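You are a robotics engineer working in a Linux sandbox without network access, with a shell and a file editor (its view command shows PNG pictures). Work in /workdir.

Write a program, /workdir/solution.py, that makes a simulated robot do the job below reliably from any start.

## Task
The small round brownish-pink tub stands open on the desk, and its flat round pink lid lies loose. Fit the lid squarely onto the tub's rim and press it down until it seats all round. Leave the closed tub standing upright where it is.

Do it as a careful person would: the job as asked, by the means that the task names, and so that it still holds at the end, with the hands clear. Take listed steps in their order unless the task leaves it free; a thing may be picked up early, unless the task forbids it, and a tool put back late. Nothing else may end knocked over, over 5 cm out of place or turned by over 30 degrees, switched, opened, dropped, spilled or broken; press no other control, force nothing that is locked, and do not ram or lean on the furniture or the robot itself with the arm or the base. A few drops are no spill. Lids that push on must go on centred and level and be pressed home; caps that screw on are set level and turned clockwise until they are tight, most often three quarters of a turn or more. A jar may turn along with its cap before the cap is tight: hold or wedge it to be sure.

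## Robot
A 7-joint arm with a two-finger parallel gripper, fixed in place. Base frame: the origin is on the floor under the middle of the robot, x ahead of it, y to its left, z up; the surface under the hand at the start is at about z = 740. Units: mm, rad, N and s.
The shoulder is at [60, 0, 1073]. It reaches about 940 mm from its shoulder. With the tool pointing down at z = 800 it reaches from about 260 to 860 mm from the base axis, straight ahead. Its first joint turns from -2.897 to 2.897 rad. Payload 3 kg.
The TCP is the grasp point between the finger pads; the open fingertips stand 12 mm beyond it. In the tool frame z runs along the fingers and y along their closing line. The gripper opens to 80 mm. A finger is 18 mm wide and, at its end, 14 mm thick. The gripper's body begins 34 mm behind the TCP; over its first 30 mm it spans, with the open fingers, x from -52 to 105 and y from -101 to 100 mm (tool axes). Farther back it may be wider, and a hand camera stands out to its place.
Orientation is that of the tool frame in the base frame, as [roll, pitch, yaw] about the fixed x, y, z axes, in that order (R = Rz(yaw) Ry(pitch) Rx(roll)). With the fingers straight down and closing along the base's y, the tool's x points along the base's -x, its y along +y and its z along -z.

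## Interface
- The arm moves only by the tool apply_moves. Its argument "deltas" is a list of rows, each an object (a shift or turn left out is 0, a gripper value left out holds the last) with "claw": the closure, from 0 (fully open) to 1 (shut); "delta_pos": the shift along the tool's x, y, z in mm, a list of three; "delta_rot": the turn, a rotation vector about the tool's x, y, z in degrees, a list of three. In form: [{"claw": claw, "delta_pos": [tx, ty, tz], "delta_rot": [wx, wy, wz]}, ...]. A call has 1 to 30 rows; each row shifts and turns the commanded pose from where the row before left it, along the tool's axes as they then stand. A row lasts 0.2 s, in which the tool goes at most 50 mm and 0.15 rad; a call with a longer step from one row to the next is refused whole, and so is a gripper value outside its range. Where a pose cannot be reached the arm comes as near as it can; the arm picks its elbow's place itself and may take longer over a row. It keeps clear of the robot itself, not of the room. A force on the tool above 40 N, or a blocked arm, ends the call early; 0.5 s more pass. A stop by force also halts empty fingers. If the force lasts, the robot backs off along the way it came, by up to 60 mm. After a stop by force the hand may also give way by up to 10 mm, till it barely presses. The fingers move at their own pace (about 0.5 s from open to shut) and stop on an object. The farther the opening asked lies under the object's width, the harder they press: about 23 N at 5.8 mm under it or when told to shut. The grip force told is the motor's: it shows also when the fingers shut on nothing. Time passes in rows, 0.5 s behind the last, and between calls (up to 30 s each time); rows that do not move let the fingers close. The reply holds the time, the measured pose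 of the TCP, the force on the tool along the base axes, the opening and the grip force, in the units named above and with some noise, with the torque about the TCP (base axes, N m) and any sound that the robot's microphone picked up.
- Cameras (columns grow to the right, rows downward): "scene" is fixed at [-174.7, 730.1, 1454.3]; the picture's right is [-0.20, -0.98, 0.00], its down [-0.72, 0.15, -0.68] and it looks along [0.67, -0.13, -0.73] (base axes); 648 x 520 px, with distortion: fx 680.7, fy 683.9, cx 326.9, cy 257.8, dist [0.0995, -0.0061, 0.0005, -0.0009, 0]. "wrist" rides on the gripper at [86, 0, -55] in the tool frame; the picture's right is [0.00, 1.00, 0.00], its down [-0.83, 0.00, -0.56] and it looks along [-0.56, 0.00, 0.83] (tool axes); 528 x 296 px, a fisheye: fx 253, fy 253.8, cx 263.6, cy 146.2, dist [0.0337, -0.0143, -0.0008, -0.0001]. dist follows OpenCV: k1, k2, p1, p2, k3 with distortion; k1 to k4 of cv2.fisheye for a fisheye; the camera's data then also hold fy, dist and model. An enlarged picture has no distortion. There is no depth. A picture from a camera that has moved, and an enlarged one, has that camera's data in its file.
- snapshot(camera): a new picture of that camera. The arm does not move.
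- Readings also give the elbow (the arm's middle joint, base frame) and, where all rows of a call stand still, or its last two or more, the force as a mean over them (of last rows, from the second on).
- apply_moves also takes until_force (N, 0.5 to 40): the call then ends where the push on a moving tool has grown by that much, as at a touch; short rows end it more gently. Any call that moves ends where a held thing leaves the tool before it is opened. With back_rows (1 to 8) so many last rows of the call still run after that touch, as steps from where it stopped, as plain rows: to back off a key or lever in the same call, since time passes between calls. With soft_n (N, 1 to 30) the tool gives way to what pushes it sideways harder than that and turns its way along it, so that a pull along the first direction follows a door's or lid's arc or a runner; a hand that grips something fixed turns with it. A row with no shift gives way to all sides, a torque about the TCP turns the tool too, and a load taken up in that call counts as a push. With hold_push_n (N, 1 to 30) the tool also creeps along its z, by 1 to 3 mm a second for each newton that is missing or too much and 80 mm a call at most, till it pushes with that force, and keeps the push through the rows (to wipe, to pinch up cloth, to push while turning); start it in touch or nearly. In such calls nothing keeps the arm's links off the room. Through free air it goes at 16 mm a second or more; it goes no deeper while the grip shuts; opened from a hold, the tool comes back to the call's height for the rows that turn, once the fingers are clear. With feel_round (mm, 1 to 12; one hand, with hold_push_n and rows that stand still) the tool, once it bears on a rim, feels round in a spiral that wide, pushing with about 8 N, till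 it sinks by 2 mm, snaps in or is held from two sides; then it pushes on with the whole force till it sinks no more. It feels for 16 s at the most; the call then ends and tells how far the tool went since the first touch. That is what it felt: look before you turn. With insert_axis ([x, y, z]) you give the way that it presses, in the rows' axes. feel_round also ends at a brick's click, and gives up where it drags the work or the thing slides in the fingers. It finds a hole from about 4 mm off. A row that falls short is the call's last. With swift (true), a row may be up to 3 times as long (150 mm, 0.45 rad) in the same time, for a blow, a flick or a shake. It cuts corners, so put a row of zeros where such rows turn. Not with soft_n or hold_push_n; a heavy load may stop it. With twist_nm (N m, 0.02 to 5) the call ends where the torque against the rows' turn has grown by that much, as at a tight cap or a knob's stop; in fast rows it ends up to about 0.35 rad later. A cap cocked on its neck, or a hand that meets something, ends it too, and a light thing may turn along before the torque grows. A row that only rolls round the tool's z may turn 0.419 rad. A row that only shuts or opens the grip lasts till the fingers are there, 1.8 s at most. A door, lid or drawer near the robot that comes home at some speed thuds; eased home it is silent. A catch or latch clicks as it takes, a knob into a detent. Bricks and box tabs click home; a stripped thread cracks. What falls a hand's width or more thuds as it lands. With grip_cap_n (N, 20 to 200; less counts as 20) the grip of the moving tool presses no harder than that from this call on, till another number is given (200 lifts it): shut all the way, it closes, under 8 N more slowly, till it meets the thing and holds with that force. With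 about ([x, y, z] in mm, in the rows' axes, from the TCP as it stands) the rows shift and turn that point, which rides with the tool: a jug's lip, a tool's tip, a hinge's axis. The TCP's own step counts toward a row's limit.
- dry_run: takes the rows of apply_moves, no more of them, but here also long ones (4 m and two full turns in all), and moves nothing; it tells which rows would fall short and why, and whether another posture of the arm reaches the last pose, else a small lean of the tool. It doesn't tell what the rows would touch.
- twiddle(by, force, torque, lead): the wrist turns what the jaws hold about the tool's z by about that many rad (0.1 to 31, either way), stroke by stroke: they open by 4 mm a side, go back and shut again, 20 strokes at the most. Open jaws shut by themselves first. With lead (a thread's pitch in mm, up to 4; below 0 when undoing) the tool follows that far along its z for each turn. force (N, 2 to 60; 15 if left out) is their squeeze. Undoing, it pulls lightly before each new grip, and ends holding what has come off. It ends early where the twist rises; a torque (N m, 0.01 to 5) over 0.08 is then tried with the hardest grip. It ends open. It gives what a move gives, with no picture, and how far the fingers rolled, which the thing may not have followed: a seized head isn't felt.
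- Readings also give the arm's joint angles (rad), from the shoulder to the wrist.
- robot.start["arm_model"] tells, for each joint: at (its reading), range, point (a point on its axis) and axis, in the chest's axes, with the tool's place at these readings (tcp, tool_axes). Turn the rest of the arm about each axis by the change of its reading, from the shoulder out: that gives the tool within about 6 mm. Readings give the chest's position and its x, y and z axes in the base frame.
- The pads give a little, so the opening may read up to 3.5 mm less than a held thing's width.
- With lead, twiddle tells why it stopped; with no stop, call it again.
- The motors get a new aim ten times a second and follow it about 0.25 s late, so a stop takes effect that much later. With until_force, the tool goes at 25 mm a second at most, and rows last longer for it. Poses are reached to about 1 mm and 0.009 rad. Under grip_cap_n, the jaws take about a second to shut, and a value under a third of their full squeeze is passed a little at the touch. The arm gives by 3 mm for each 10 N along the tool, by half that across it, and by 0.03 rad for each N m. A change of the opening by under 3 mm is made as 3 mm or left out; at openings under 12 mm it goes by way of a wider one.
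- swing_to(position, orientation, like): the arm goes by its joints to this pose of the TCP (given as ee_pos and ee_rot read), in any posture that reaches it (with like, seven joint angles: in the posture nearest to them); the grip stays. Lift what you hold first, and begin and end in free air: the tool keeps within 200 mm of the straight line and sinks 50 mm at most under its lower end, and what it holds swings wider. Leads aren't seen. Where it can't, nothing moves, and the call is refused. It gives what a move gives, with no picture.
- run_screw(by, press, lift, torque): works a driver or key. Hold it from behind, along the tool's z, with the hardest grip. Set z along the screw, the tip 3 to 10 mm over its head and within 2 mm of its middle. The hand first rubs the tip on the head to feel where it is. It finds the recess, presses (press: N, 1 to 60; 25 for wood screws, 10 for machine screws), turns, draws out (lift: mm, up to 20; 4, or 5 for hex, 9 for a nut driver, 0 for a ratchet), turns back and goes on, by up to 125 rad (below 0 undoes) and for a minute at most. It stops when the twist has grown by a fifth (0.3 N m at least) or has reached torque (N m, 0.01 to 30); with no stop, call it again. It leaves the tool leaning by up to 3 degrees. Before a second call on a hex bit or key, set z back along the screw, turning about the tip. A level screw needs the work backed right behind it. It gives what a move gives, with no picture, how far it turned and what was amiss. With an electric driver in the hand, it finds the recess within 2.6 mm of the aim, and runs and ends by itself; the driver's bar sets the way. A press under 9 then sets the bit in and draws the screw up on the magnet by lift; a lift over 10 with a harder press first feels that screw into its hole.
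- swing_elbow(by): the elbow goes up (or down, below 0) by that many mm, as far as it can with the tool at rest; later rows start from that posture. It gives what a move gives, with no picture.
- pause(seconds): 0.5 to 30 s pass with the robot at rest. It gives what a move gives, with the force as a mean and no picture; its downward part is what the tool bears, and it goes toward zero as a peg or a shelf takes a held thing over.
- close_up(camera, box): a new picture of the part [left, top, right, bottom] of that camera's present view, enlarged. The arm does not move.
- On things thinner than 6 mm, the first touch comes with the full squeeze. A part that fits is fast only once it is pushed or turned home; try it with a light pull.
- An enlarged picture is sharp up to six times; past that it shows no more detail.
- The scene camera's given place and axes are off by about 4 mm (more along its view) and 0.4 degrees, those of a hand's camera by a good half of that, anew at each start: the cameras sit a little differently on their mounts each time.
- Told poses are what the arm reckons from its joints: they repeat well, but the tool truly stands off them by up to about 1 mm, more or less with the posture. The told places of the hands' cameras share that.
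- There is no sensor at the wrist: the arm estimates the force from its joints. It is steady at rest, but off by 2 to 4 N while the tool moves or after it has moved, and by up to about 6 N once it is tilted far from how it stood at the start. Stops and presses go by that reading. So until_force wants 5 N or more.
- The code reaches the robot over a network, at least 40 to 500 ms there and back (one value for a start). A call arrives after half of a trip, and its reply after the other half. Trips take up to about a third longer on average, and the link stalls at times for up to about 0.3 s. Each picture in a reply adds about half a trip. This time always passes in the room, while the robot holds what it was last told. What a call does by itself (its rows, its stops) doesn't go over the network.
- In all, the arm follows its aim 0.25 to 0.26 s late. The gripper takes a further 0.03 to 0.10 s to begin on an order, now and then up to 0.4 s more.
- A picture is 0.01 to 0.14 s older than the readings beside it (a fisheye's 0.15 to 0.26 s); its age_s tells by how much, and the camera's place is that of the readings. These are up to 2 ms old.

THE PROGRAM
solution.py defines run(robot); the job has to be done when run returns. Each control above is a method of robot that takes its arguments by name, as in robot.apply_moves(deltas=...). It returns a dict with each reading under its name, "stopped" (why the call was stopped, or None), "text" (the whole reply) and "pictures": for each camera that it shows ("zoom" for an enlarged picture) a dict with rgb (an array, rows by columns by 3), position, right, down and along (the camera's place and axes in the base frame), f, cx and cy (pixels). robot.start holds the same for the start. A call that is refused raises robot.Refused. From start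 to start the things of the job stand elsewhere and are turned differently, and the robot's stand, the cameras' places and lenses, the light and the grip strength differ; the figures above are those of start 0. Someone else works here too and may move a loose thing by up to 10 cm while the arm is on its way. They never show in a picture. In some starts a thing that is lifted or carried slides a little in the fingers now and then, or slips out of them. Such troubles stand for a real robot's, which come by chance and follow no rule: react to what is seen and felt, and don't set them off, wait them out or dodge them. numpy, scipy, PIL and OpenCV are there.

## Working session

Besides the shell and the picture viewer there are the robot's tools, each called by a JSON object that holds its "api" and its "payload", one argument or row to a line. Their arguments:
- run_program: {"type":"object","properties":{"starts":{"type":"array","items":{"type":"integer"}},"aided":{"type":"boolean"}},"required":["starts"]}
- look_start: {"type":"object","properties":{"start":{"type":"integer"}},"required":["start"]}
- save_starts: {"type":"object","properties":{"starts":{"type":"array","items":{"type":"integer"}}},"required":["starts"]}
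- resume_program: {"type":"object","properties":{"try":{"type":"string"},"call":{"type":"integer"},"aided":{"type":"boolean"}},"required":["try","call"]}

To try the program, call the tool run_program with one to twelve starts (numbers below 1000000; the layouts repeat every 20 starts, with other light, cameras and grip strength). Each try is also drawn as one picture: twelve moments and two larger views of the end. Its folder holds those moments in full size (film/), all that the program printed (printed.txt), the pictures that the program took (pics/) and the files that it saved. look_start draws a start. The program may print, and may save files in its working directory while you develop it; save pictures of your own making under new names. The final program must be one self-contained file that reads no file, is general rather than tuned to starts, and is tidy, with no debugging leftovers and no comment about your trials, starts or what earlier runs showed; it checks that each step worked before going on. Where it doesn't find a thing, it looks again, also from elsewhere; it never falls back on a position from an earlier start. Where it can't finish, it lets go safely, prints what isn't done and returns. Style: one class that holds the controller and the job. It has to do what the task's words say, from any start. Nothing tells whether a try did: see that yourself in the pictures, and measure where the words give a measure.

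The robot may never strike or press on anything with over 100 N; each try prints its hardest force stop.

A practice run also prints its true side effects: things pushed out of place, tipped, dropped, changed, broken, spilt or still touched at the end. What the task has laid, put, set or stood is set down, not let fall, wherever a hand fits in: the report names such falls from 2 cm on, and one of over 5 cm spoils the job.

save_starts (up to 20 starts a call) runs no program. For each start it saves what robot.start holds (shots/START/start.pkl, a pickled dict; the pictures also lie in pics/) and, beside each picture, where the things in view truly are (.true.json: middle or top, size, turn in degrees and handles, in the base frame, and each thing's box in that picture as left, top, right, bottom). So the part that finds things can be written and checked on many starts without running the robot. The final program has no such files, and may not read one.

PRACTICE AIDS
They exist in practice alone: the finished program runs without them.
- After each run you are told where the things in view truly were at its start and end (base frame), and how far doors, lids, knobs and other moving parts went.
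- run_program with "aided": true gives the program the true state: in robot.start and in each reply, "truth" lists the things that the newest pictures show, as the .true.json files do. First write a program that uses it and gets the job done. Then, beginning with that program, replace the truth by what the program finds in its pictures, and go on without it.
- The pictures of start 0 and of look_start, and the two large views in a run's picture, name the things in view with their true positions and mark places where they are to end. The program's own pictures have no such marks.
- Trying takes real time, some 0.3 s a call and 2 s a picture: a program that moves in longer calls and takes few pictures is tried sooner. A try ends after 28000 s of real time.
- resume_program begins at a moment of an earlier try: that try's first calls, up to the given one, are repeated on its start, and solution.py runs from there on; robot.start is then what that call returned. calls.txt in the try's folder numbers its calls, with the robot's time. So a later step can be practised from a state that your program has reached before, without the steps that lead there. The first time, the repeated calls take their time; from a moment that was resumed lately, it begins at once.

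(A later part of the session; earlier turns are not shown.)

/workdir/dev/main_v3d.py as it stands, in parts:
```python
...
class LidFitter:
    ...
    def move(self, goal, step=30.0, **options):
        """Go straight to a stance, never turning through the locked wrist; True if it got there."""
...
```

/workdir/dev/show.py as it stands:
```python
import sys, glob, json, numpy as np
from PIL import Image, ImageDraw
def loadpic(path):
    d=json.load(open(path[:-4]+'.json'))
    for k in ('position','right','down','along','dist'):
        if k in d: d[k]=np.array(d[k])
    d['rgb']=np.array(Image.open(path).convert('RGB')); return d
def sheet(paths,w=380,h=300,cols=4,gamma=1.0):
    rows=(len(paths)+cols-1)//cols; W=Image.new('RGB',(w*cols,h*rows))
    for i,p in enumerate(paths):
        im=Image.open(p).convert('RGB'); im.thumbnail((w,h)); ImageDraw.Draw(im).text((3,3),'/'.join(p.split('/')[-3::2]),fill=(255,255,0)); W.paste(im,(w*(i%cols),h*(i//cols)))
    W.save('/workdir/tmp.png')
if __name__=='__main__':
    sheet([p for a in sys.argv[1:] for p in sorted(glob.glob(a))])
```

View /workdir/tmp.png

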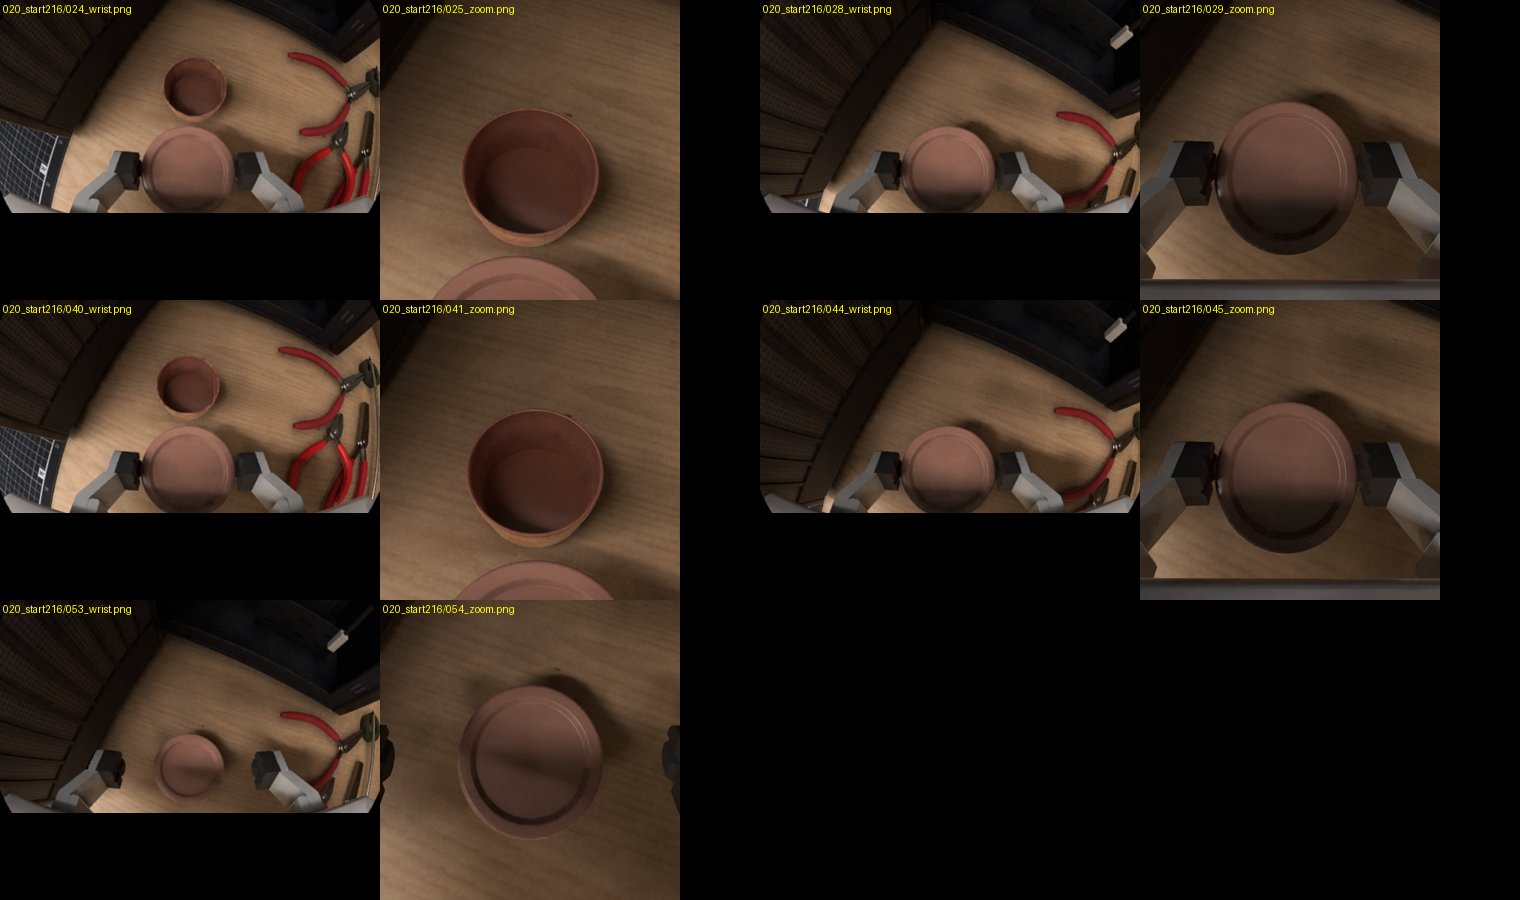

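{"api": "run_program", "payload": {
  "starts": [206,207,208,209,210,211,212,214,219]
}}

```text
start 206: the program ran to its end; ended at 52 s after 32 calls; force stops 0; side effects: none; picture: runs/021_start206/film.png
truly, at the start (base frame, mm): small tub middle [762.0, 419.0, 756.0], turned 109.0 degrees; glass side door middle [592.0, 632.0, 1027.0], turned to -0.0 degrees (shut 0.0, open 110.0); wireless mouse middle [527.0, 569.0, 761.0], turned -46.0 degrees; right mouse button middle [556.0, 577.0, 766.0], slid to -0.0 (shut 0.0, open 1.0); left mouse button middle [536.0, 597.0, 766.0], slid to -0.0 (shut 0.0, open 1.0); lid middle [672.0, 333.0, 745.0], turned -45.0 degrees; work mat middle [522.0, 629.0, 741.0], turned -45.0 degrees; wire nippers middle [736.0, 246.0, 746.0], turned -45.0 degrees; wire nippers handle middle [742.0, 223.0, 746.0], turned to -0.0 degrees (shut 0.0, open 32.0); case screw middle [781.0, 307.0, 743.0], turned -45.0 degrees; computer tower middle [676.0, 691.0, 969.0], turned -53.0 degrees
truly, at the end (base frame, mm): small tub middle [763.0, 420.0, 756.0], turned 109.0 degrees; lid middle [763.0, 420.0, 770.0], turned -23.0 degrees; case screw middle [781.0, 307.0, 743.0], turned -45.0 degrees; wire nippers middle [736.0, 246.0, 746.0], turned -45.0 degrees; wire nippers handle middle [742.0, 223.0, 746.0], turned to -0.0 degrees (shut 0.0, open 32.0); small pliers middle [915.0, 356.0, 747.0], turned -45.0 degrees; small pliers handle middle [933.0, 327.0, 754.0], turned to 0.0 degrees (shut 0.0, open 32.0); combination pliers middle [950.0, 315.0, 746.0], turned -45.0 degrees; combination pliers handle middle [949.0, 283.0, 746.0], turned to 0.0 degrees (shut 0.0, open 32.0); long-handled pliers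 handle middle [963.0, 384.0, 745.0], turned to 0.0 degrees (shut 0.0, open 32.0); long screwdriver middle [991.0, 285.0, 753.0], turned 140.0 degrees; front panel lead middle [997.0, 497.0, 943.0]; long-handled pliers middle [993.0, 421.0, 745.0], turned -45.0 degrees; front panel plug middle [997.0, 497.0, 820.0], turned -52.0 degrees; right mouse button middle [556.0, 577.0, 766.0], slid to -0.0 (shut 0.0, open 1.0); scroll wheel middle [549.0, 590.0, 767.0], turned to -0.0 degrees (shut 0.0, open 360.0)
truly, parts that move: glass side door turns from 0 (shut) to 110 (open) degrees: -0 at the start, -0 to -0 on the way, -0 at the end; right mouse button slides from 0 (shut) to 1 (open) mm: -0 at the start, -0 to -0 on the way, -0 at the end; left mouse button slides from 0 (shut) to 1 (open) mm: -0 at the start, -0 to -0 on the way, -0 at the end; wire nippers handle turns from 0 (shut) to 32 (open) degrees: -0 at the start, -0 to -0 on the way, -0 at the end; small pliers handle turns from 0 (shut) to 32 (open) degrees: 0 at the start, 0 to 0 on the way, 0 at the end; combination pliers handle turns from 0 (shut) to 32 (open) degrees: 0 at the start, 0 to 0 on the way, 0 at the end; long-handled pliers handle turns from 0 (shut) to 32 (open) degrees: 0 at the start, 0 to 0 on the way, 0 at the end; scroll wheel turns from 0 (shut) to 360 (open) degrees: -0 at the start, -0 to -0 on the way, -0 at the end
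The lid is seated on the tub.

start 207: the program ran to its end; ended at 45 s after 32 calls; force stops 0; side effects: none; picture: runs/021_start207/film.png
truly, at the start (base frame, mm): small tub middle [275.0, 688.0, 756.0], turned 163.0 degrees; spares box middle [750.0, 410.0, 830.0], turned -90.0 degrees; cleaning dish middle [620.0, -10.0, 758.0], turned 0.0 degrees; wire nippers handle middle [417.0, 582.0, 746.0], turned to -0.0 degrees (shut 0.0, open 32.0); alcohol bottle middle [780.0, -10.0, 814.0], turned -90.0 degrees; wire nippers middle [396.0, 594.0, 746.0], turned 0.0 degrees
truly, at the end (base frame, mm): small tub middle [276.0, 689.0, 756.0], turned 163.0 degrees; lid middle [276.0, 689.0, 770.0], turned 12.0 degrees; case screw middle [386.0, 669.0, 743.0], turned 0.0 degrees; wire nippers middle [396.0, 594.0, 746.0], turned 0.0 degrees; wire nippers handle middle [417.0, 582.0, 746.0], turned to -0.0 degrees (shut 0.0, open 32.0); bottom front fan rotor middle [192.0, 822.0, 869.0], turned to -0.0 degrees (shut 0.0, open 360.0); small pliers middle [446.0, 799.0, 747.0], turned 0.0 degrees; small pliers handle middle [479.0, 791.0, 754.0], turned to 0.0 degrees (shut 0.0, open 32.0); combination pliers middle [499.0, 794.0, 746.0], turned 0.0 degrees; right mouse button middle [35.0, 701.0, 766.0], slid to -0.0 (shut 0.0, open 1.0); combination pliers handle middle [521.0, 771.0, 746.0], turned to 0.0 degrees (shut 0.0, open 32.0); long screwdriver middle [549.0, 802.0, 753.0], turned -175.0 degrees; wireless mouse middle [21.0, 675.0, 761.0], turned -1.0 degrees; scroll wheel middle [21.0, 706.0, 767.0], turned to -0.0 degrees (shut 0.0, open 360.0); long-handled pliers handle middle [460.0, 852.0, 745.0], turned to 0.0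 degrees (shut 0.0, open 32.0); left mouse button middle [7.0, 702.0, 766.0], slid to -0.0 (shut 0.0, open 1.0)
truly, parts that move: wire nippers handle turns from 0 (shut) to 32 (open) degrees: -0 at the start, -0 to -0 on the way, -0 at the end; glass side door turns from 0 (shut) to 110 (open) degrees: -0 at the start, -0 to -0 on the way, -0 at the end; bottom front fan rotor turns from 0 (shut) to 360 (open) degrees: -0 at the start, -0 to -0 on the way, -0 at the end; right mouse button slides from 0 (shut) to 1 (open) mm: -0 at the start, -0 to -0 on the way, -0 at the end; left mouse button slides from 0 (shut) to 1 (open) mm: -0 at the start, -0 to -0 on the way, -0 at the end; small pliers handle turns from 0 (shut) to 32 (open) degrees: 0 at the start, 0 to 0 on the way, 0 at the end; combination pliers handle turns from 0 (shut) to 32 (open) degrees: 0 at the start, 0 to 0 on the way, 0 at the end; long-handled pliers handle turns from 0 (shut) to 32 (open) degrees: 0 at the start, 0 to 0 on the way, 0 at the end
The lid is seated on the tub.

start 208: the program ran to its end; ended at 47 s after 35 calls; force stops 0; side effects: none; picture: runs/021_start208/film.png
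truly, at the start (base frame, mm): small tub middle [347.0, 747.0, 756.0], turned -135.0 degrees; wireless mouse middle [71.0, 725.0, 761.0], turned -1.0 degrees; glass side door middle [72.0, 816.0, 1027.0], turned to -0.0 degrees (shut 0.0, open 110.0); right mouse button middle [85.0, 751.0, 766.0], slid to -0.0 (shut 0.0, open 1.0); left mouse button middle [57.0, 752.0, 766.0], slid to -0.0 (shut 0.0, open 1.0); scroll wheel middle [71.0, 756.0, 767.0], turned to -0.0 degrees (shut 0.0, open 360.0); work mat middle [25.0, 764.0, 741.0], turned 0.0 degrees; lid middle [340.0, 660.0, 745.0], turned 0.0 degrees
truly, at the end (base frame, mm): small tub middle [348.0, 749.0, 756.0], turned -135.0 degrees; lid middle [348.0, 749.0, 770.0], turned 13.0 degrees; case screw middle [436.0, 719.0, 743.0], turned 0.0 degrees; wire nippers middle [446.0, 644.0, 746.0], turned 0.0 degrees; wire nippers handle middle [467.0, 632.0, 746.0], turned to -0.0 degrees (shut 0.0, open 32.0); small pliers middle [496.0, 849.0, 747.0], turned 0.0 degrees; small pliers handle middle [529.0, 841.0, 754.0], turned to 0.0 degrees (shut 0.0, open 32.0); combination pliers middle [549.0, 844.0, 746.0], turned 0.0 degrees; combination pliers handle middle [571.0, 821.0, 746.0], turned to 0.0 degrees (shut 0.0, open 32.0); long screwdriver middle [599.0, 852.0, 753.0], turned -175.0 degrees; long-handled pliers handle middle [510.0, 902.0, 745.0], turned to 0.0 degrees (shut 0.0, open 32.0); right mouse button middle [85.0, 751.0, 766.0], slid to -0.0 (shut 0.0, open 1.0); long-handled pliers middle [505.0, 950.0, 745.0], turned 0.0 degrees; front panel lead middle [454.0, 1007.0, 943.0]; scroll wheel middle [71.0, 756.0, 767.0], turned to -0.0 degrees (shut 0.0, open 360.0); wireless mouse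 middle [71.0, 725.0, 761.0], turned -1.0 degrees
truly, parts that move: glass side door turns from 0 (shut) to 110 (open) degrees: -0 at the start, -0 to -0 on the way, -0 at the end; right mouse button slides from 0 (shut) to 1 (open) mm: -0 at the start, -0 to -0 on the way, -0 at the end; left mouse button slides from 0 (shut) to 1 (open) mm: -0 at the start, -0 to -0 on the way, -0 at the end; scroll wheel turns from 0 (shut) to 360 (open) degrees: -0 at the start, -0 to -0 on the way, -0 at the end; wire nippers handle turns from 0 (shut) to 32 (open) degrees: -0 at the start, -0 to -0 on the way, -0 at the end; computer power button slides from 0 (shut) to 2 (open) mm: -0 at the start, -0 to -0 on the way, -0 at the end; reset button slides from 0 (shut) to 2 (open) mm: -0 at the start, -0 to -0 on the way, -0 at the end; small pliers handle turns from 0 (shut) to 32 (open) degrees: 0 at the start, 0 to 0 on the way, 0 at the end
The lid is seated on the tub.

start 209: the program ran to its end; ended at 49 s after 32 calls; force stops 0; side effects: none; picture: runs/021_start209/film.png
truly, at the start (base frame, mm): small tub middle [336.0, 722.0, 756.0], turned 63.0 degrees; wireless mouse middle [21.0, 675.0, 761.0], turned -1.0 degrees; glass side door middle [22.0, 766.0, 1027.0], turned to -0.0 degrees (shut 0.0, open 110.0); left mouse button middle [7.0, 702.0, 766.0], slid to -0.0 (shut 0.0, open 1.0); scroll wheel middle [21.0, 706.0, 767.0], turned to -0.0 degrees (shut 0.0, open 360.0); work mat middle [-25.0, 714.0, 741.0], turned 0.0 degrees; right mouse button middle [35.0, 701.0, 766.0], slid to -0.0 (shut 0.0, open 1.0); brass screw middle [-200.0, 784.0, 745.0], turned 0.0 degrees; right-arrow key middle [-300.0, 755.0, 763.0],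 slid to -0.0 (shut 0.0, open 4.0); down-arrow key middle [-316.0, 744.0, 763.0], slid to -0.0 (shut 0.0, open 4.0); keypad zero key middle [-273.0, 774.0, 763.0], slid to -0.0 (shut 0.0, open 4.0); left-arrow key middle [-332.0, 733.0, 763.0], slid to -0.0 (shut 0.0, open 4.0); keypad dot key middle [-249.0, 790.0, 763.0], slid to -0.0 (shut 0.0, open 4.0); second ctrl key middle [-353.0, 719.0, 763.0], slid to -0.0 (shut 0.0, open 4.0); menu key middle [-373.0, 705.0, 763.0], slid to -0.0 (shut 0.0, open 4.0); keypad enter key middle [-239.0, 808.0, 763.0], slid to -0.0 (shut 0.0, open 4.0)
truly, at the end (base frame, mm): small tub middle [337.0, 723.0, 756.0], turned 63.0 degrees; lid middle [337.0, 723.0, 770.0], turned 14.0 degrees; case screw middle [386.0, 669.0, 743.0], turned 0.0 degrees; wire nippers middle [396.0, 594.0, 746.0], turned 0.0 degrees; wire nippers handle middle [417.0, 582.0, 746.0], turned to -0.0 degrees (shut 0.0, open 32.0); small pliers middle [446.0, 799.0, 747.0], turned 0.0 degrees; small pliers handle middle [479.0, 791.0, 754.0], turned to 0.0 degrees (shut 0.0, open 32.0); combination pliers middle [499.0, 794.0, 746.0], turned 0.0 degrees; combination pliers handle middle [521.0, 771.0, 746.0], turned to 0.0 degrees (shut 0.0, open 32.0); long screwdriver middle [549.0, 802.0, 753.0], turned -175.0 degrees; long-handled pliers handle middle [460.0, 852.0, 745.0], turned to 0.0 degrees (shut 0.0, open 32.0); long-handled pliers middle [455.0, 900.0, 745.0], turned 0.0 degrees; front panel lead middle [404.0, 957.0, 943.0]; front panel plug middle [404.0, 957.0, 820.0], turned -7.0 degrees; sata plug middle [610.0, 874.0, 792.0], turned -13.0 degrees; memory stick middle [629.0, 869.0, 787.0], turned -86.0 degrees
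truly, parts that move: glass side door turns from 0 (shut) to 110 (open) degrees: -0 at the start, -0 to -0 on the way, -0 at the end; left mouse button slides from 0 (shut) to 1 (open) mm: -0 at the start, -0 to -0 on the way, -0 at the end; scroll wheel turns from 0 (shut) to 360 (open) degrees: -0 at the start, -0 to -0 on the way, -0 at the end; right mouse button slides from 0 (shut) to 1 (open) mm: -0 at the start, -0 to -0 on the way, -0 at the end; right-arrow key slides from 0 (shut) to 4 (open) mm: -0 at the start, -0 to -0 on the way, -0 at the end; down-arrow key slides from 0 (shut) to 4 (open) mm: -0 at the start, -0 to -0 on the way, -0 at the end; keypad zero key slides from 0 (shut) to 4 (open) mm: -0 at the start, -0 to -0 on the way, -0 at the end; left-arrow key slides from 0 (shut) to 4 (open) mm: -0 at the start, -0 to -0 on the way, -0 at the end
The lid is seated on the tub.

start 210: the program ran to its end; ended at 56 s after 43 calls; force stops 0; side effects: none; picture: runs/021_start210/film.png
truly, at the start (base frame, mm): small tub middle [267.0, 711.0, 756.0], turned 46.0 degrees; glass side door middle [-28.0, 766.0, 1027.0], turned to -0.0 degrees (shut 0.0, open 110.0); middle front fan rotor middle [142.0, 823.0, 988.0], turned to -0.0 degrees (shut 0.0, open 360.0); wireless mouse middle [-29.0, 675.0, 761.0], turned -1.0 degrees; right mouse button middle [-15.0, 701.0, 766.0], slid to -0.0 (shut 0.0, open 1.0); scroll wheel middle [-29.0, 706.0, 767.0], turned to -0.0 degrees (shut 0.0, open 360.0); left mouse button middle [-43.0, 702.0, 766.0], slid to -0.0 (shut 0.0, open 1.0); lid middle [240.0, 610.0, 745.0], turned 0.0 degrees; bottom front fan rotor middle [142.0, 822.0, 869.0], turned to -0.0 degrees (shut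 0.0, open 360.0); work mat middle [-75.0, 714.0, 741.0], turned 0.0 degrees; computer tower middle [-10.0, 867.0, 969.0], turned -8.0 degrees; wire nippers middle [346.0, 594.0, 746.0], turned 0.0 degrees; wire nippers handle middle [367.0, 582.0, 746.0], turned to -0.0 degrees (shut 0.0, open 32.0); case screw middle [336.0, 669.0, 743.0], turned 0.0 degrees
truly, at the end (base frame, mm): small tub middle [267.0, 713.0, 756.0], turned 45.0 degrees; lid middle [267.0, 713.0, 770.0], turned 18.0 degrees; case screw middle [336.0, 669.0, 743.0], turned 0.0 degrees; wire nippers middle [346.0, 594.0, 746.0], turned 0.0 degrees; wire nippers handle middle [367.0, 582.0, 746.0], turned to -0.0 degrees (shut 0.0, open 32.0); small pliers middle [396.0, 799.0, 747.0], turned 0.0 degrees; small pliers handle middle [429.0, 791.0, 754.0], turned to 0.0 degrees (shut 0.0, open 32.0); combination pliers middle [449.0, 794.0, 746.0], turned 0.0 degrees; combination pliers handle middle [471.0, 771.0, 746.0], turned to 0.0 degrees (shut 0.0, open 32.0); long screwdriver middle [499.0, 802.0, 753.0], turned -175.0 degrees; long-handled pliers handle middle [410.0, 852.0, 745.0], turned to 0.0 degrees (shut 0.0, open 32.0); front panel lead middle [354.0, 957.0, 943.0]; long-handled pliers middle [405.0, 900.0, 745.0], turned 0.0 degrees; front panel plug middle [354.0, 957.0, 820.0], turned -7.0 degrees; right mouse button middle [-15.0, 701.0, 766.0], slid to -0.0 (shut 0.0, open 1.0); sata plug middle [560.0, 874.0, 792.0], turned -13.0 degrees
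truly, parts that move: glass side door turns from 0 (shut) to 110 (open) degrees: -0 at the start, -0 to -0 on the way, -0 at the end; middle front fan rotor turns from 0 (shut) to 360 (open) degrees: -0 at the start, -0 to -0 on the way, -0 at the end; right mouse button slides from 0 (shut) to 1 (open) mm: -0 at the start, -0 to -0 on the way, -0 at the end; scroll wheel turns from 0 (shut) to 360 (open) degrees: -0 at the start, -0 to -0 on the way, -0 at the end; left mouse button slides from 0 (shut) to 1 (open) mm: -0 at the start, -0 to -0 on the way, -0 at the end; bottom front fan rotor turns from 0 (shut) to 360 (open) degrees: -0 at the start, -0 to -0 on the way, -0 at the end; wire nippers handle turns from 0 (shut) to 32 (open) degrees: -0 at the start, -0 to -0 on the way, -0 at the end; small pliers handle turns from 0 (shut) to 32 (open) degrees: 0 at the start, 0 to 0 on the way, 0 at the end
The lid is seated on the tub.

start 211: the program ran to its end; ended at 44 s after 32 calls; force stops 0; side effects: none; picture: runs/021_start211/film.png
truly, at the start (base frame, mm): small tub middle [465.0, 599.0, 756.0], turned -169.0 degrees; wire nippers handle middle [367.0, 582.0, 746.0], turned to -0.0 degrees (shut 0.0, open 32.0); wire nippers middle [346.0, 594.0, 746.0], turned 0.0 degrees; lid middle [240.0, 610.0, 745.0], turned 0.0 degrees; case screw middle [336.0, 669.0, 743.0], turned 0.0 degrees; spares box middle [700.0, 410.0, 830.0], turned -90.0 degrees; long screwdriver middle [499.0, 802.0, 753.0], turned -175.0 degrees; combination pliers middle [449.0, 794.0, 746.0], turned 0.0 degrees; combination pliers handle middle [471.0, 771.0, 746.0], turned to 0.0 degrees (shut 0.0, open 32.0); small pliers middle [396.0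, 799.0, 747.0], turned 0.0 degrees; small pliers handle middle [429.0, 791.0, 754.0], turned to 0.0 degrees (shut 0.0, open 32.0)
truly, at the end (base frame, mm): small tub middle [466.0, 600.0, 756.0], turned -169.0 degrees; lid middle [466.0, 600.0, 770.0], turned -46.0 degrees; wire nippers handle middle [367.0, 582.0, 746.0], turned to -0.0 degrees (shut 0.0, open 32.0); wire nippers middle [346.0, 594.0, 746.0], turned 0.0 degrees; case screw middle [336.0, 669.0, 743.0], turned 0.0 degrees; long screwdriver middle [499.0, 802.0, 753.0], turned -175.0 degrees; combination pliers middle [449.0, 794.0, 746.0], turned 0.0 degrees; combination pliers handle middle [471.0, 771.0, 746.0], turned to 0.0 degrees (shut 0.0, open 32.0); small pliers handle middle [429.0, 791.0, 754.0], turned to 0.0 degrees (shut 0.0, open 32.0); small pliers middle [396.0, 799.0, 747.0], turned 0.0 degrees; long-handled pliers handle middle [410.0, 852.0, 745.0], turned to 0.0 degrees (shut 0.0, open 32.0); sata plug middle [560.0, 874.0, 792.0], turned -13.0 degrees; short black lead barrel plug middle [642.0, 806.0, 788.0], turned 0.0 degrees; long-handled pliers middle [405.0, 900.0, 745.0], turned 0.0 degrees; memory stick middle [579.0, 869.0, 787.0], turned -86.0 degrees; spares box middle [700.0, 410.0, 830.0], turned -90.0 degrees
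truly, parts that move: wire nippers handle turns from 0 (shut) to 32 (open) degrees: -0 at the start, -0 to -0 on the way, -0 at the end; combination pliers handle turns from 0 (shut) to 32 (open) degrees: 0 at the start, 0 to 0 on the way, 0 at the end; small pliers handle turns from 0 (shut) to 32 (open) degrees: 0 at the start, 0 to 0 on the way, 0 at the end; glass side door turns from 0 (shut) to 110 (open) degrees: -0 at the start, -0 to -0 on the way, -0 at the end; right mouse button slides from 0 (shut) to 1 (open) mm: -0 at the start, -0 to -0 on the way, -0 at the end; scroll wheel turns from 0 (shut) to 360 (open) degrees: -0 at the start, -0 to -0 on the way, -0 at the end; left mouse button slides from 0 (shut) to 1 (open) mm: -0 at the start, -0 to -0 on the way, -0 at the end; long-handled pliers handle turns from 0 (shut) to 32 (open) degrees: 0 at the start, 0 to 0 on the way, 0 at the end
The lid is seated on the tub.

start 212: the program ran to its end; ended at 44 s after 33 calls; force stops 0; side effects: none; picture: runs/021_start212/film.png
truly, at the start (base frame, mm): small tub middle [285.0, 773.0, 756.0], turned 61.0 degrees; cleaning dish middle [620.0, 40.0, 758.0], turned 0.0 degrees; wire nippers handle middle [417.0, 632.0, 746.0], turned to -0.0 degrees (shut 0.0, open 32.0); spares box middle [750.0, 460.0, 830.0], turned -90.0 degrees; wire nippers middle [396.0, 644.0, 746.0], turned 0.0 degrees
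truly, at the end (base frame, mm): small tub middle [286.0, 774.0, 756.0], turned 61.0 degrees; lid middle [286.0, 774.0, 770.0], turned -15.0 degrees; wire nippers middle [396.0, 644.0, 746.0], turned 0.0 degrees; bottom front fan rotor middle [192.0, 872.0, 869.0], turned to -0.0 degrees (shut 0.0, open 360.0); wire nippers handle middle [417.0, 632.0, 746.0], turned to -0.0 degrees (shut 0.0, open 32.0); middle front fan rotor middle [192.0, 873.0, 988.0], turned to -0.0 degrees (shut 0.0, open 360.0); small pliers middle [446.0, 849.0, 747.0], turned 0.0 degrees; small pliers handle middle [479.0, 841.0, 754.0], turned to 0.0 degrees (shut 0.0, open 32.0); combination pliers middle [499.0, 844.0, 746.0], turned 0.0 degrees; combination pliers handle middle [521.0, 821.0, 746.0], turned to 0.0 degrees (shut 0.0, open 32.0); long-handled pliers handle middle [460.0, 902.0, 745.0], turned to 0.0 degrees (shut 0.0, open 32.0); right mouse button middle [35.0, 751.0, 766.0], slid to -0.0 (shut 0.0, open 1.0); long screwdriver middle [549.0, 852.0, 753.0], turned -175.0 degrees; scroll wheel middle [21.0, 756.0, 767.0], turned to -0.0 degrees (shut 0.0, open 360.0); wireless mouse middle [21.0, 725.0, 761.0], turned -1.0 degrees; glass side door middle [22.0, 816.0, 1027.0], turned to -0.0 degrees (shut 0.0, open 110.0)
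truly, parts that move: wire nippers handle turns from 0 (shut) to 32 (open) degrees: -0 at the start, -0 to -0 on the way, -0 at the end; glass side door turns from 0 (shut) to 110 (open) degrees: -0 at the start, -0 to -0 on the way, -0 at the end; middle front fan rotor turns from 0 (shut) to 360 (open) degrees: -0 at the start, -0 to -0 on the way, -0 at the end; right mouse button slides from 0 (shut) to 1 (open) mm: -0 at the start, -0 to -0 on the way, -0 at the end; computer power button slides from 0 (shut) to 2 (open) mm: -0 at the start, -0 to -0 on the way, -0 at the end; scroll wheel turns from 0 (shut) to 360 (open) degrees: -0 at the start, -0 to -0 on the way, -0 at the end; bottom front fan rotor turns from 0 (shut) to 360 (open) degrees: -0 at the start, -0 to -0 on the way, -0 at the end; left mouse button slides from 0 (shut) to 1 (open) mm: -0 at the start, -0 to -0 on the way, -0 at the end
The lid is seated on the tub.

start 214: the program ran to its end; ended at 45 s after 32 calls; force stops 0; side effects: none; picture: runs/021_start214/film.png
truly, at the start (base frame, mm): small tub middle [288.0, 731.0, 756.0], turned -8.0 degrees; lid middle [290.0, 660.0, 745.0], turned 0.0 degrees; wire nippers handle middle [417.0, 632.0, 746.0], turned to -0.0 degrees (shut 0.0, open 32.0); wire nippers middle [396.0, 644.0, 746.0], turned 0.0 degrees; case screw middle [386.0, 719.0, 743.0], turned 0.0 degrees
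truly, at the end (base frame, mm): small tub middle [289.0, 732.0, 756.0], turned -8.0 degrees; lid middle [289.0, 732.0, 770.0], turned 15.0 degrees; wire nippers middle [396.0, 644.0, 746.0], turned 0.0 degrees; case screw middle [386.0, 719.0, 743.0], turned 0.0 degrees; wire nippers handle middle [417.0, 632.0, 746.0], turned to -0.0 degrees (shut 0.0, open 32.0); small pliers middle [446.0, 849.0, 747.0], turned 0.0 degrees; small pliers handle middle [479.0, 841.0, 754.0], turned to 0.0 degrees (shut 0.0, open 32.0); combination pliers middle [499.0, 844.0, 746.0], turned 0.0 degrees; long screwdriver middle [549.0, 852.0, 753.0], turned -175.0 degrees; combination pliers handle middle [521.0, 821.0, 746.0], turned to 0.0 degrees (shut 0.0, open 32.0); long-handled pliers handle middle [460.0, 902.0, 745.0], turned to 0.0 degrees (shut 0.0, open 32.0); right mouse button middle [35.0, 751.0, 766.0], slid to -0.0 (shut 0.0, open 1.0); wireless mouse middle [21.0, 725.0, 761.0], turned -1.0 degrees; scroll wheel middle [21.0, 756.0, 767.0], turned to -0.0 degrees (shut 0.0, open 360.0); long-handled pliers middle [455.0, 950.0, 745.0], turned 0.0 degrees; front panel lead middle [404.0, 1007.0, 943.0]
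truly, parts that move: wire nippers handle turns from 0 (shut) to 32 (open) degrees: -0 at the start, -0 to -0 on the way, -0 at the end; glass side door turns from 0 (shut) to 110 (open) degrees: -0 at the start, -0 to -0 on the way, -0 at the end; computer power button slides from 0 (shut) to 2 (open) mm: -0 at the start, -0 to -0 on the way, -0 at the end; right mouse button slides from 0 (shut) to 1 (open) mm: -0 at the start, -0 to -0 on the way, -0 at the end; left mouse button slides from 0 (shut) to 1 (open) mm: -0 at the start, -0 to -0 on the way, -0 at the end; small pliers handle turns from 0 (shut) to 32 (open) degrees: 0 at the start, 0 to 0 on the way, 0 at the end; combination pliers handle turns from 0 (shut) to 32 (open) degrees: 0 at the start, 0 to 0 on the way, 0 at the end; long-handled pliers handle turns from 0 (shut) to 32 (open) degrees: 0 at the start, 0 to 0 on the way, 0 at the end
The lid is seated on the tub.

start 219: the program ran to its end; ended at 43 s after 32 calls; force stops 0; side effects: none; picture: runs/021_start219/film.png
truly, at the start (base frame, mm): small tub middle [324.0, 716.0, 756.0], turned -73.0 degrees; parcel middle [740.0, 470.0, 1187.0], turned -90.0 degrees; spares box middle [750.0, 410.0, 830.0], turned -90.0 degrees; cleaning dish middle [620.0, -10.0, 758.0], turned 0.0 degrees; wire nippers handle middle [417.0, 582.0, 746.0], turned to -0.0 degrees (shut 0.0, open 32.0)
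truly, at the end (base frame, mm): small tub middle [325.0, 718.0, 756.0], turned -73.0 degrees; lid middle [325.0, 718.0, 770.0], turned 17.0 degrees; case screw middle [386.0, 669.0, 743.0], turned 0.0 degrees; wire nippers middle [396.0, 594.0, 746.0], turned 0.0 degrees; wire nippers handle middle [417.0, 582.0, 746.0], turned to -0.0 degrees (shut 0.0, open 32.0); small pliers middle [446.0, 799.0, 747.0], turned 0.0 degrees; bottom front fan rotor middle [192.0, 822.0, 869.0], turned to -0.0 degrees (shut 0.0, open 360.0); small pliers handle middle [479.0, 791.0, 754.0], turned to 0.0 degrees (shut 0.0, open 32.0); combination pliers middle [499.0, 794.0, 746.0], turned 0.0 degrees; middle front fan rotor middle [192.0, 823.0, 988.0], turned to -0.0 degrees (shut 0.0, open 360.0); combination pliers handle middle [521.0, 771.0, 746.0], turned to 0.0 degrees (shut 0.0, open 32.0); long screwdriver middle [549.0, 802.0, 753.0], turned -175.0 degrees; long-handled pliers handle middle [460.0, 852.0, 745.0], turned to 0.0 degrees (shut 0.0, open 32.0); long-handled pliers middle [455.0, 900.0, 745.0], turned 0.0 degrees; front panel lead middle [404.0, 957.0, 943.0]; front panel plug middle [404.0, 957.0, 820.0], turned -7.0 degrees
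truly, parts that move: wire nippers handle turns from 0 (shut) to 32 (open) degrees: -0 at the start, -0 to -0 on the way, -0 at the end; middle front fan rotor turns from 0 (shut) to 360 (open) degrees: -0 at the start, -0 to -0 on the way, -0 at the end; glass side door turns from 0 (shut) to 110 (open) degrees: -0 at the start, -0 to -0 on the way, -0 at the end; right mouse button slides from 0 (shut) to 1 (open) mm: -0 at the start, -0 to -0 on the way, -0 at the end; computer power button slides from 0 (shut) to 2 (open) mm: -0 at the start, -0 to -0 on the way, -0 at the end; bottom front fan rotor turns from 0 (shut) to 360 (open) degrees: -0 at the start, -0 to -0 on the way, -0 at the end; scroll wheel turns from 0 (shut) to 360 (open) degrees: -0 at the start, -0 to -0 on the way, -0 at the end; left mouse button slides from 0 (shut) to 1 (open) mm: -0 at the start, -0 to -0 on the way, -0 at the end
The lid is seated on the tub.
```

```bash
cd /workdir
for s in 208 210 212; do echo == $s; awk '{printf "%s:%s ", $2, substr($4,1,1)}' runs/021_start$s/calls.txt; echo; ls runs/021_start$s/pics/*.png | xargs -n1 basename | tr '\n' ' '; echo; done
python3 - <<'EOF'
import sys,glob,shutil; sys.path.insert(0,'/workdir/dev')
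from show import sheet
runs=sorted(glob.glob('/workdir/runs/019_*')+glob.glob('/workdir/runs/02[01]_*'),key=lambda p:p[-3:])
sheet([sorted(glob.glob(r+'/pics/*_zoom.png'))[-1] for r in runs],w=220,h=220,cols=7); shutil.move('/workdir/tmp.png','/workdir/ends.png')
ps=[p for p in sorted(glob.glob('/workdir/runs/021_start210/pics/*_wrist.png'))][2:]
ps+=[p for p in sorted(glob.glob('/workdir/runs/021_start208/pics/*_wrist.png'))][2:]
sheet(ps,w=380,h=215,cols=4)
EOF
```

```text
== 208
0.1:s 1.1:c 5.8:a 5.8:s 7.0:c 8.1:c 8.3:s 10.6:a 10.7:s 15.0:a 18.0:a 20.0:a 20.1:s 20.4:c 21.7:a 24.0:a 26.4:a 27.2:a 28.7:a 30.3:a 31.7:a 31.8:s 32.1:c 33.7:a 33.8:s 34.0:c 35.1:a 36.5:a 37.2:a 41.8:a 42.8:a 44.4:a 44.5:s 44.8:c 46.8:a 
000_scene.png 000_wrist.png 001_scene.png 002_zoom.png 005_wrist.png 006_zoom.png 007_zoom.png 008_wrist.png 010_wrist.png 016_wrist.png 017_zoom.png 027_wrist.png 028_zoom.png 030_wrist.png 031_zoom.png 040_wrist.png 041_zoom.png 
== 210
0.1:s 1.2:c 2.3:c 2.5:s 6.8:a 6.8:s 11.2:a 14.4:a 16.4:a 16.5:s 16.8:c 18.1:a 20.5:a 23.0:a 23.8:a 25.3:a 26.9:a 28.7:a 28.8:s 29.1:c 30.8:a 30.9:s 31.1:c 32.0:a 33.4:a 34.1:a 37.9:a 38.8:a 40.5:a 40.6:s 40.9:c 42.5:a 42.6:s 42.9:c 43.9:a 45.3:a 46.0:a 50.6:a 51.5:a 53.1:a 53.2:s 53.5:c 55.6:a 
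000_scene.png 000_wrist.png 001_scene.png 002_zoom.png 003_zoom.png 004_wrist.png 007_wrist.png 012_wrist.png 013_zoom.png 023_wrist.png 024_zoom.png 026_wrist.png 027_zoom.png 036_wrist.png 037_zoom.png 039_wrist.png 040_zoom.png 049_wrist.png 050_zoom.png 
== 212
0.1:s 1.3:c 2.6:c 2.9:c 3.1:s 6.7:a 6.8:s 11.3:a 14.2:a 16.2:a 16.3:s 16.7:c 18.1:a 20.5:a 23.1:a 23.9:a 25.4:a 27.1:a 28.8:a 28.9:s 29.3:c 30.9:a 31.0:s 31.3:c 32.2:a 33.7:a 34.5:a 39.3:a 40.4:a 42.0:a 42.1:s 42.5:c 44.4:a 
000_scene.png 000_wrist.png 001_scene.png 002_zoom.png 003_zoom.png 004_zoom.png 005_wrist.png 008_wrist.png 013_wrist.png 014_zoom.png 024_wrist.png 025_zoom.png 027_wrist.png 028_zoom.png 037_wrist.png 038_zoom.png 
```

View /workdir/ends.png

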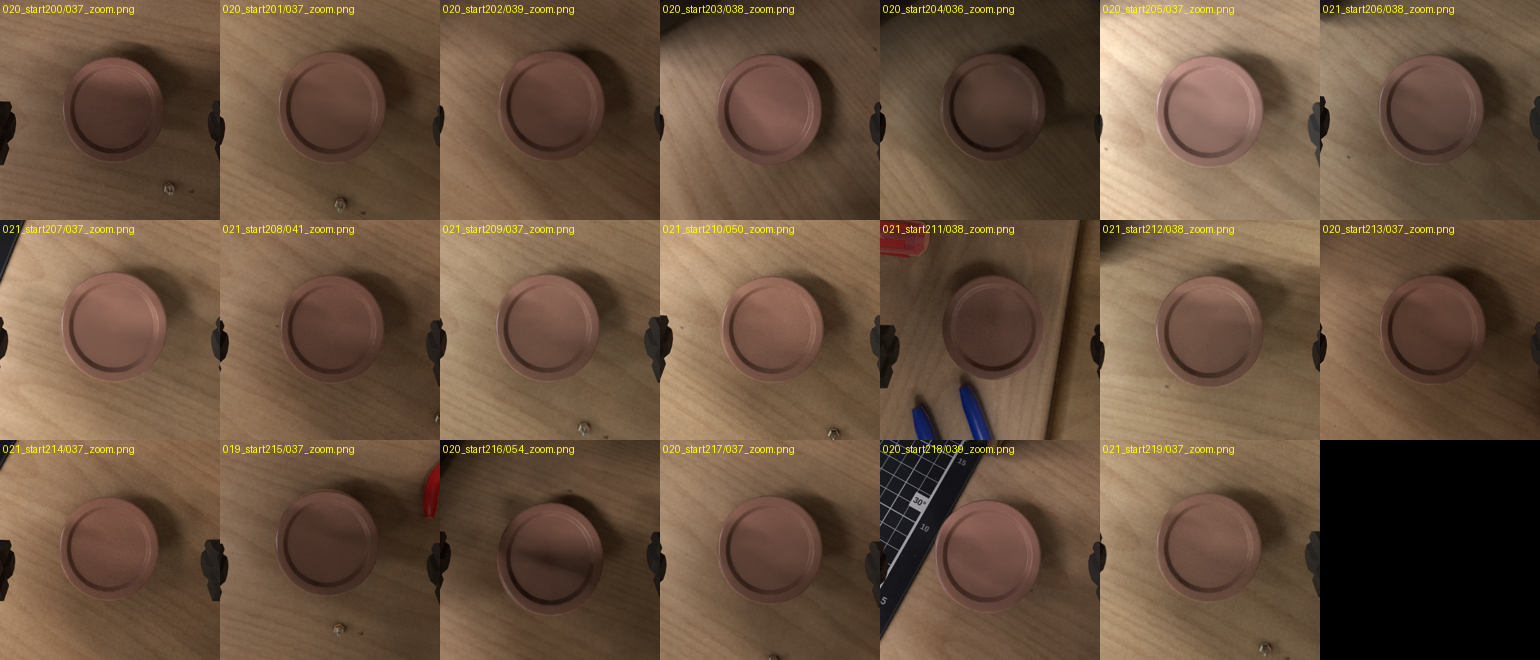

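View /workdir/tmp.png

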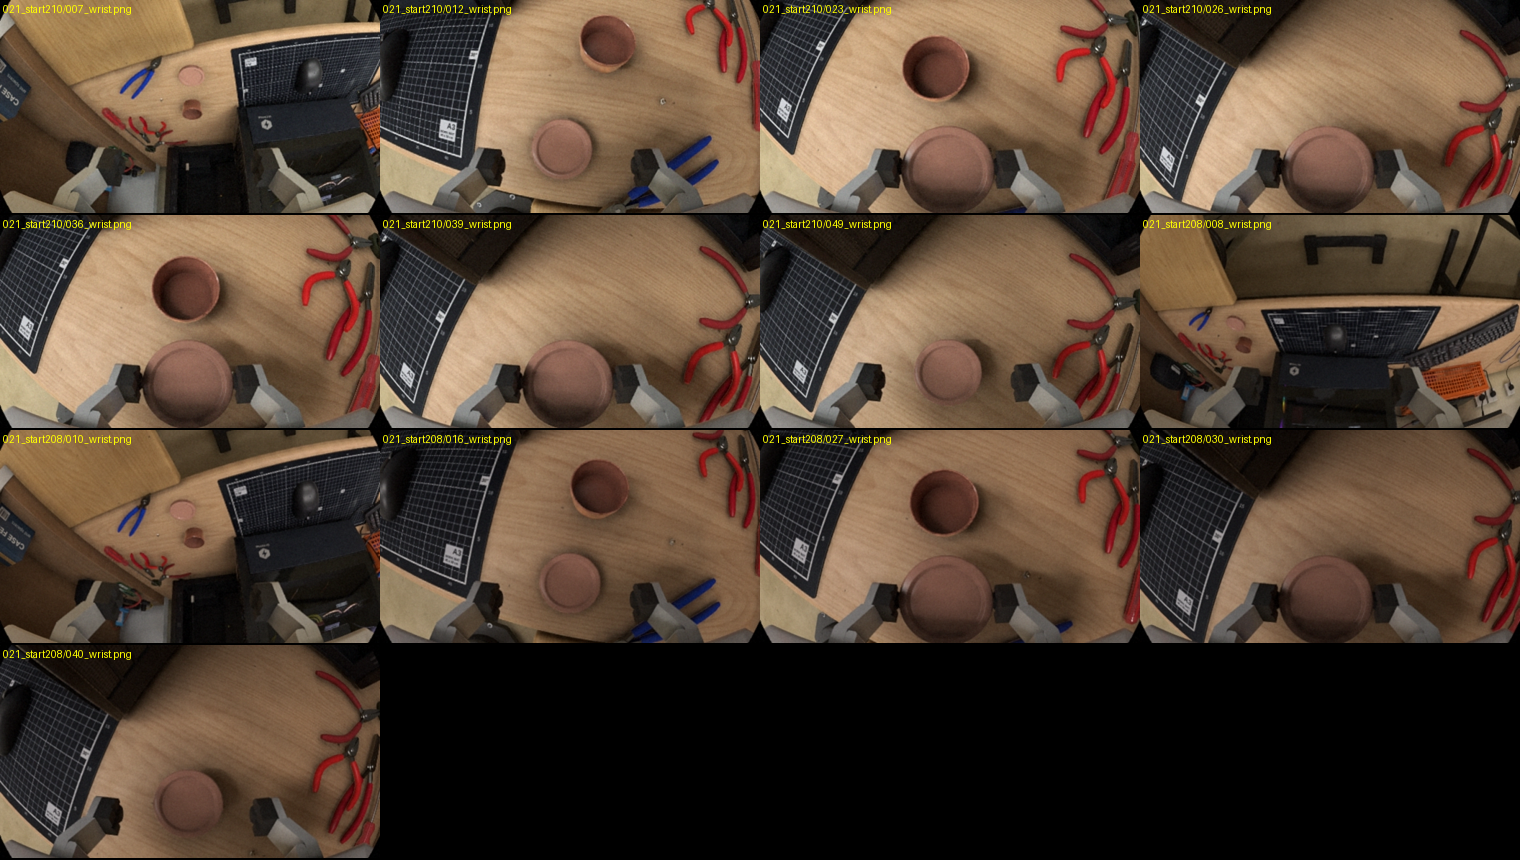

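```bash
cd /workdir; for d in runs/019_* runs/020_* runs/021_*; do cmp -s solution.py $d/solution.py || echo "differs: $d"; done; echo "classes: $(grep -c '^class ' solution.py)"; grep -nE "open\(|truth|pickle|json|print\(|trial|TODO|debug|start [0-9]" solution.py
python3 - <<'EOF'
import ast,re
s=open('/workdir/solution.py').read(); t=ast.parse(s)
names=[n.name for n in ast.walk(t) if isinstance(n,ast.FunctionDef)]+[x.id for n in t.body if isinstance(n,ast.Assign) for x in ast.walk(n.targets[0]) if isinstance(x,ast.Name)]
print('unused:',[n for n in names if len(re.findall(r'\b'+n+r'\b',s))<2])
EOF
```

```text
classes: 1
747:        print(f"The tub is not closed: {trouble}." if trouble else "The lid is seated on the tub.")
unused: ['__init__']
```

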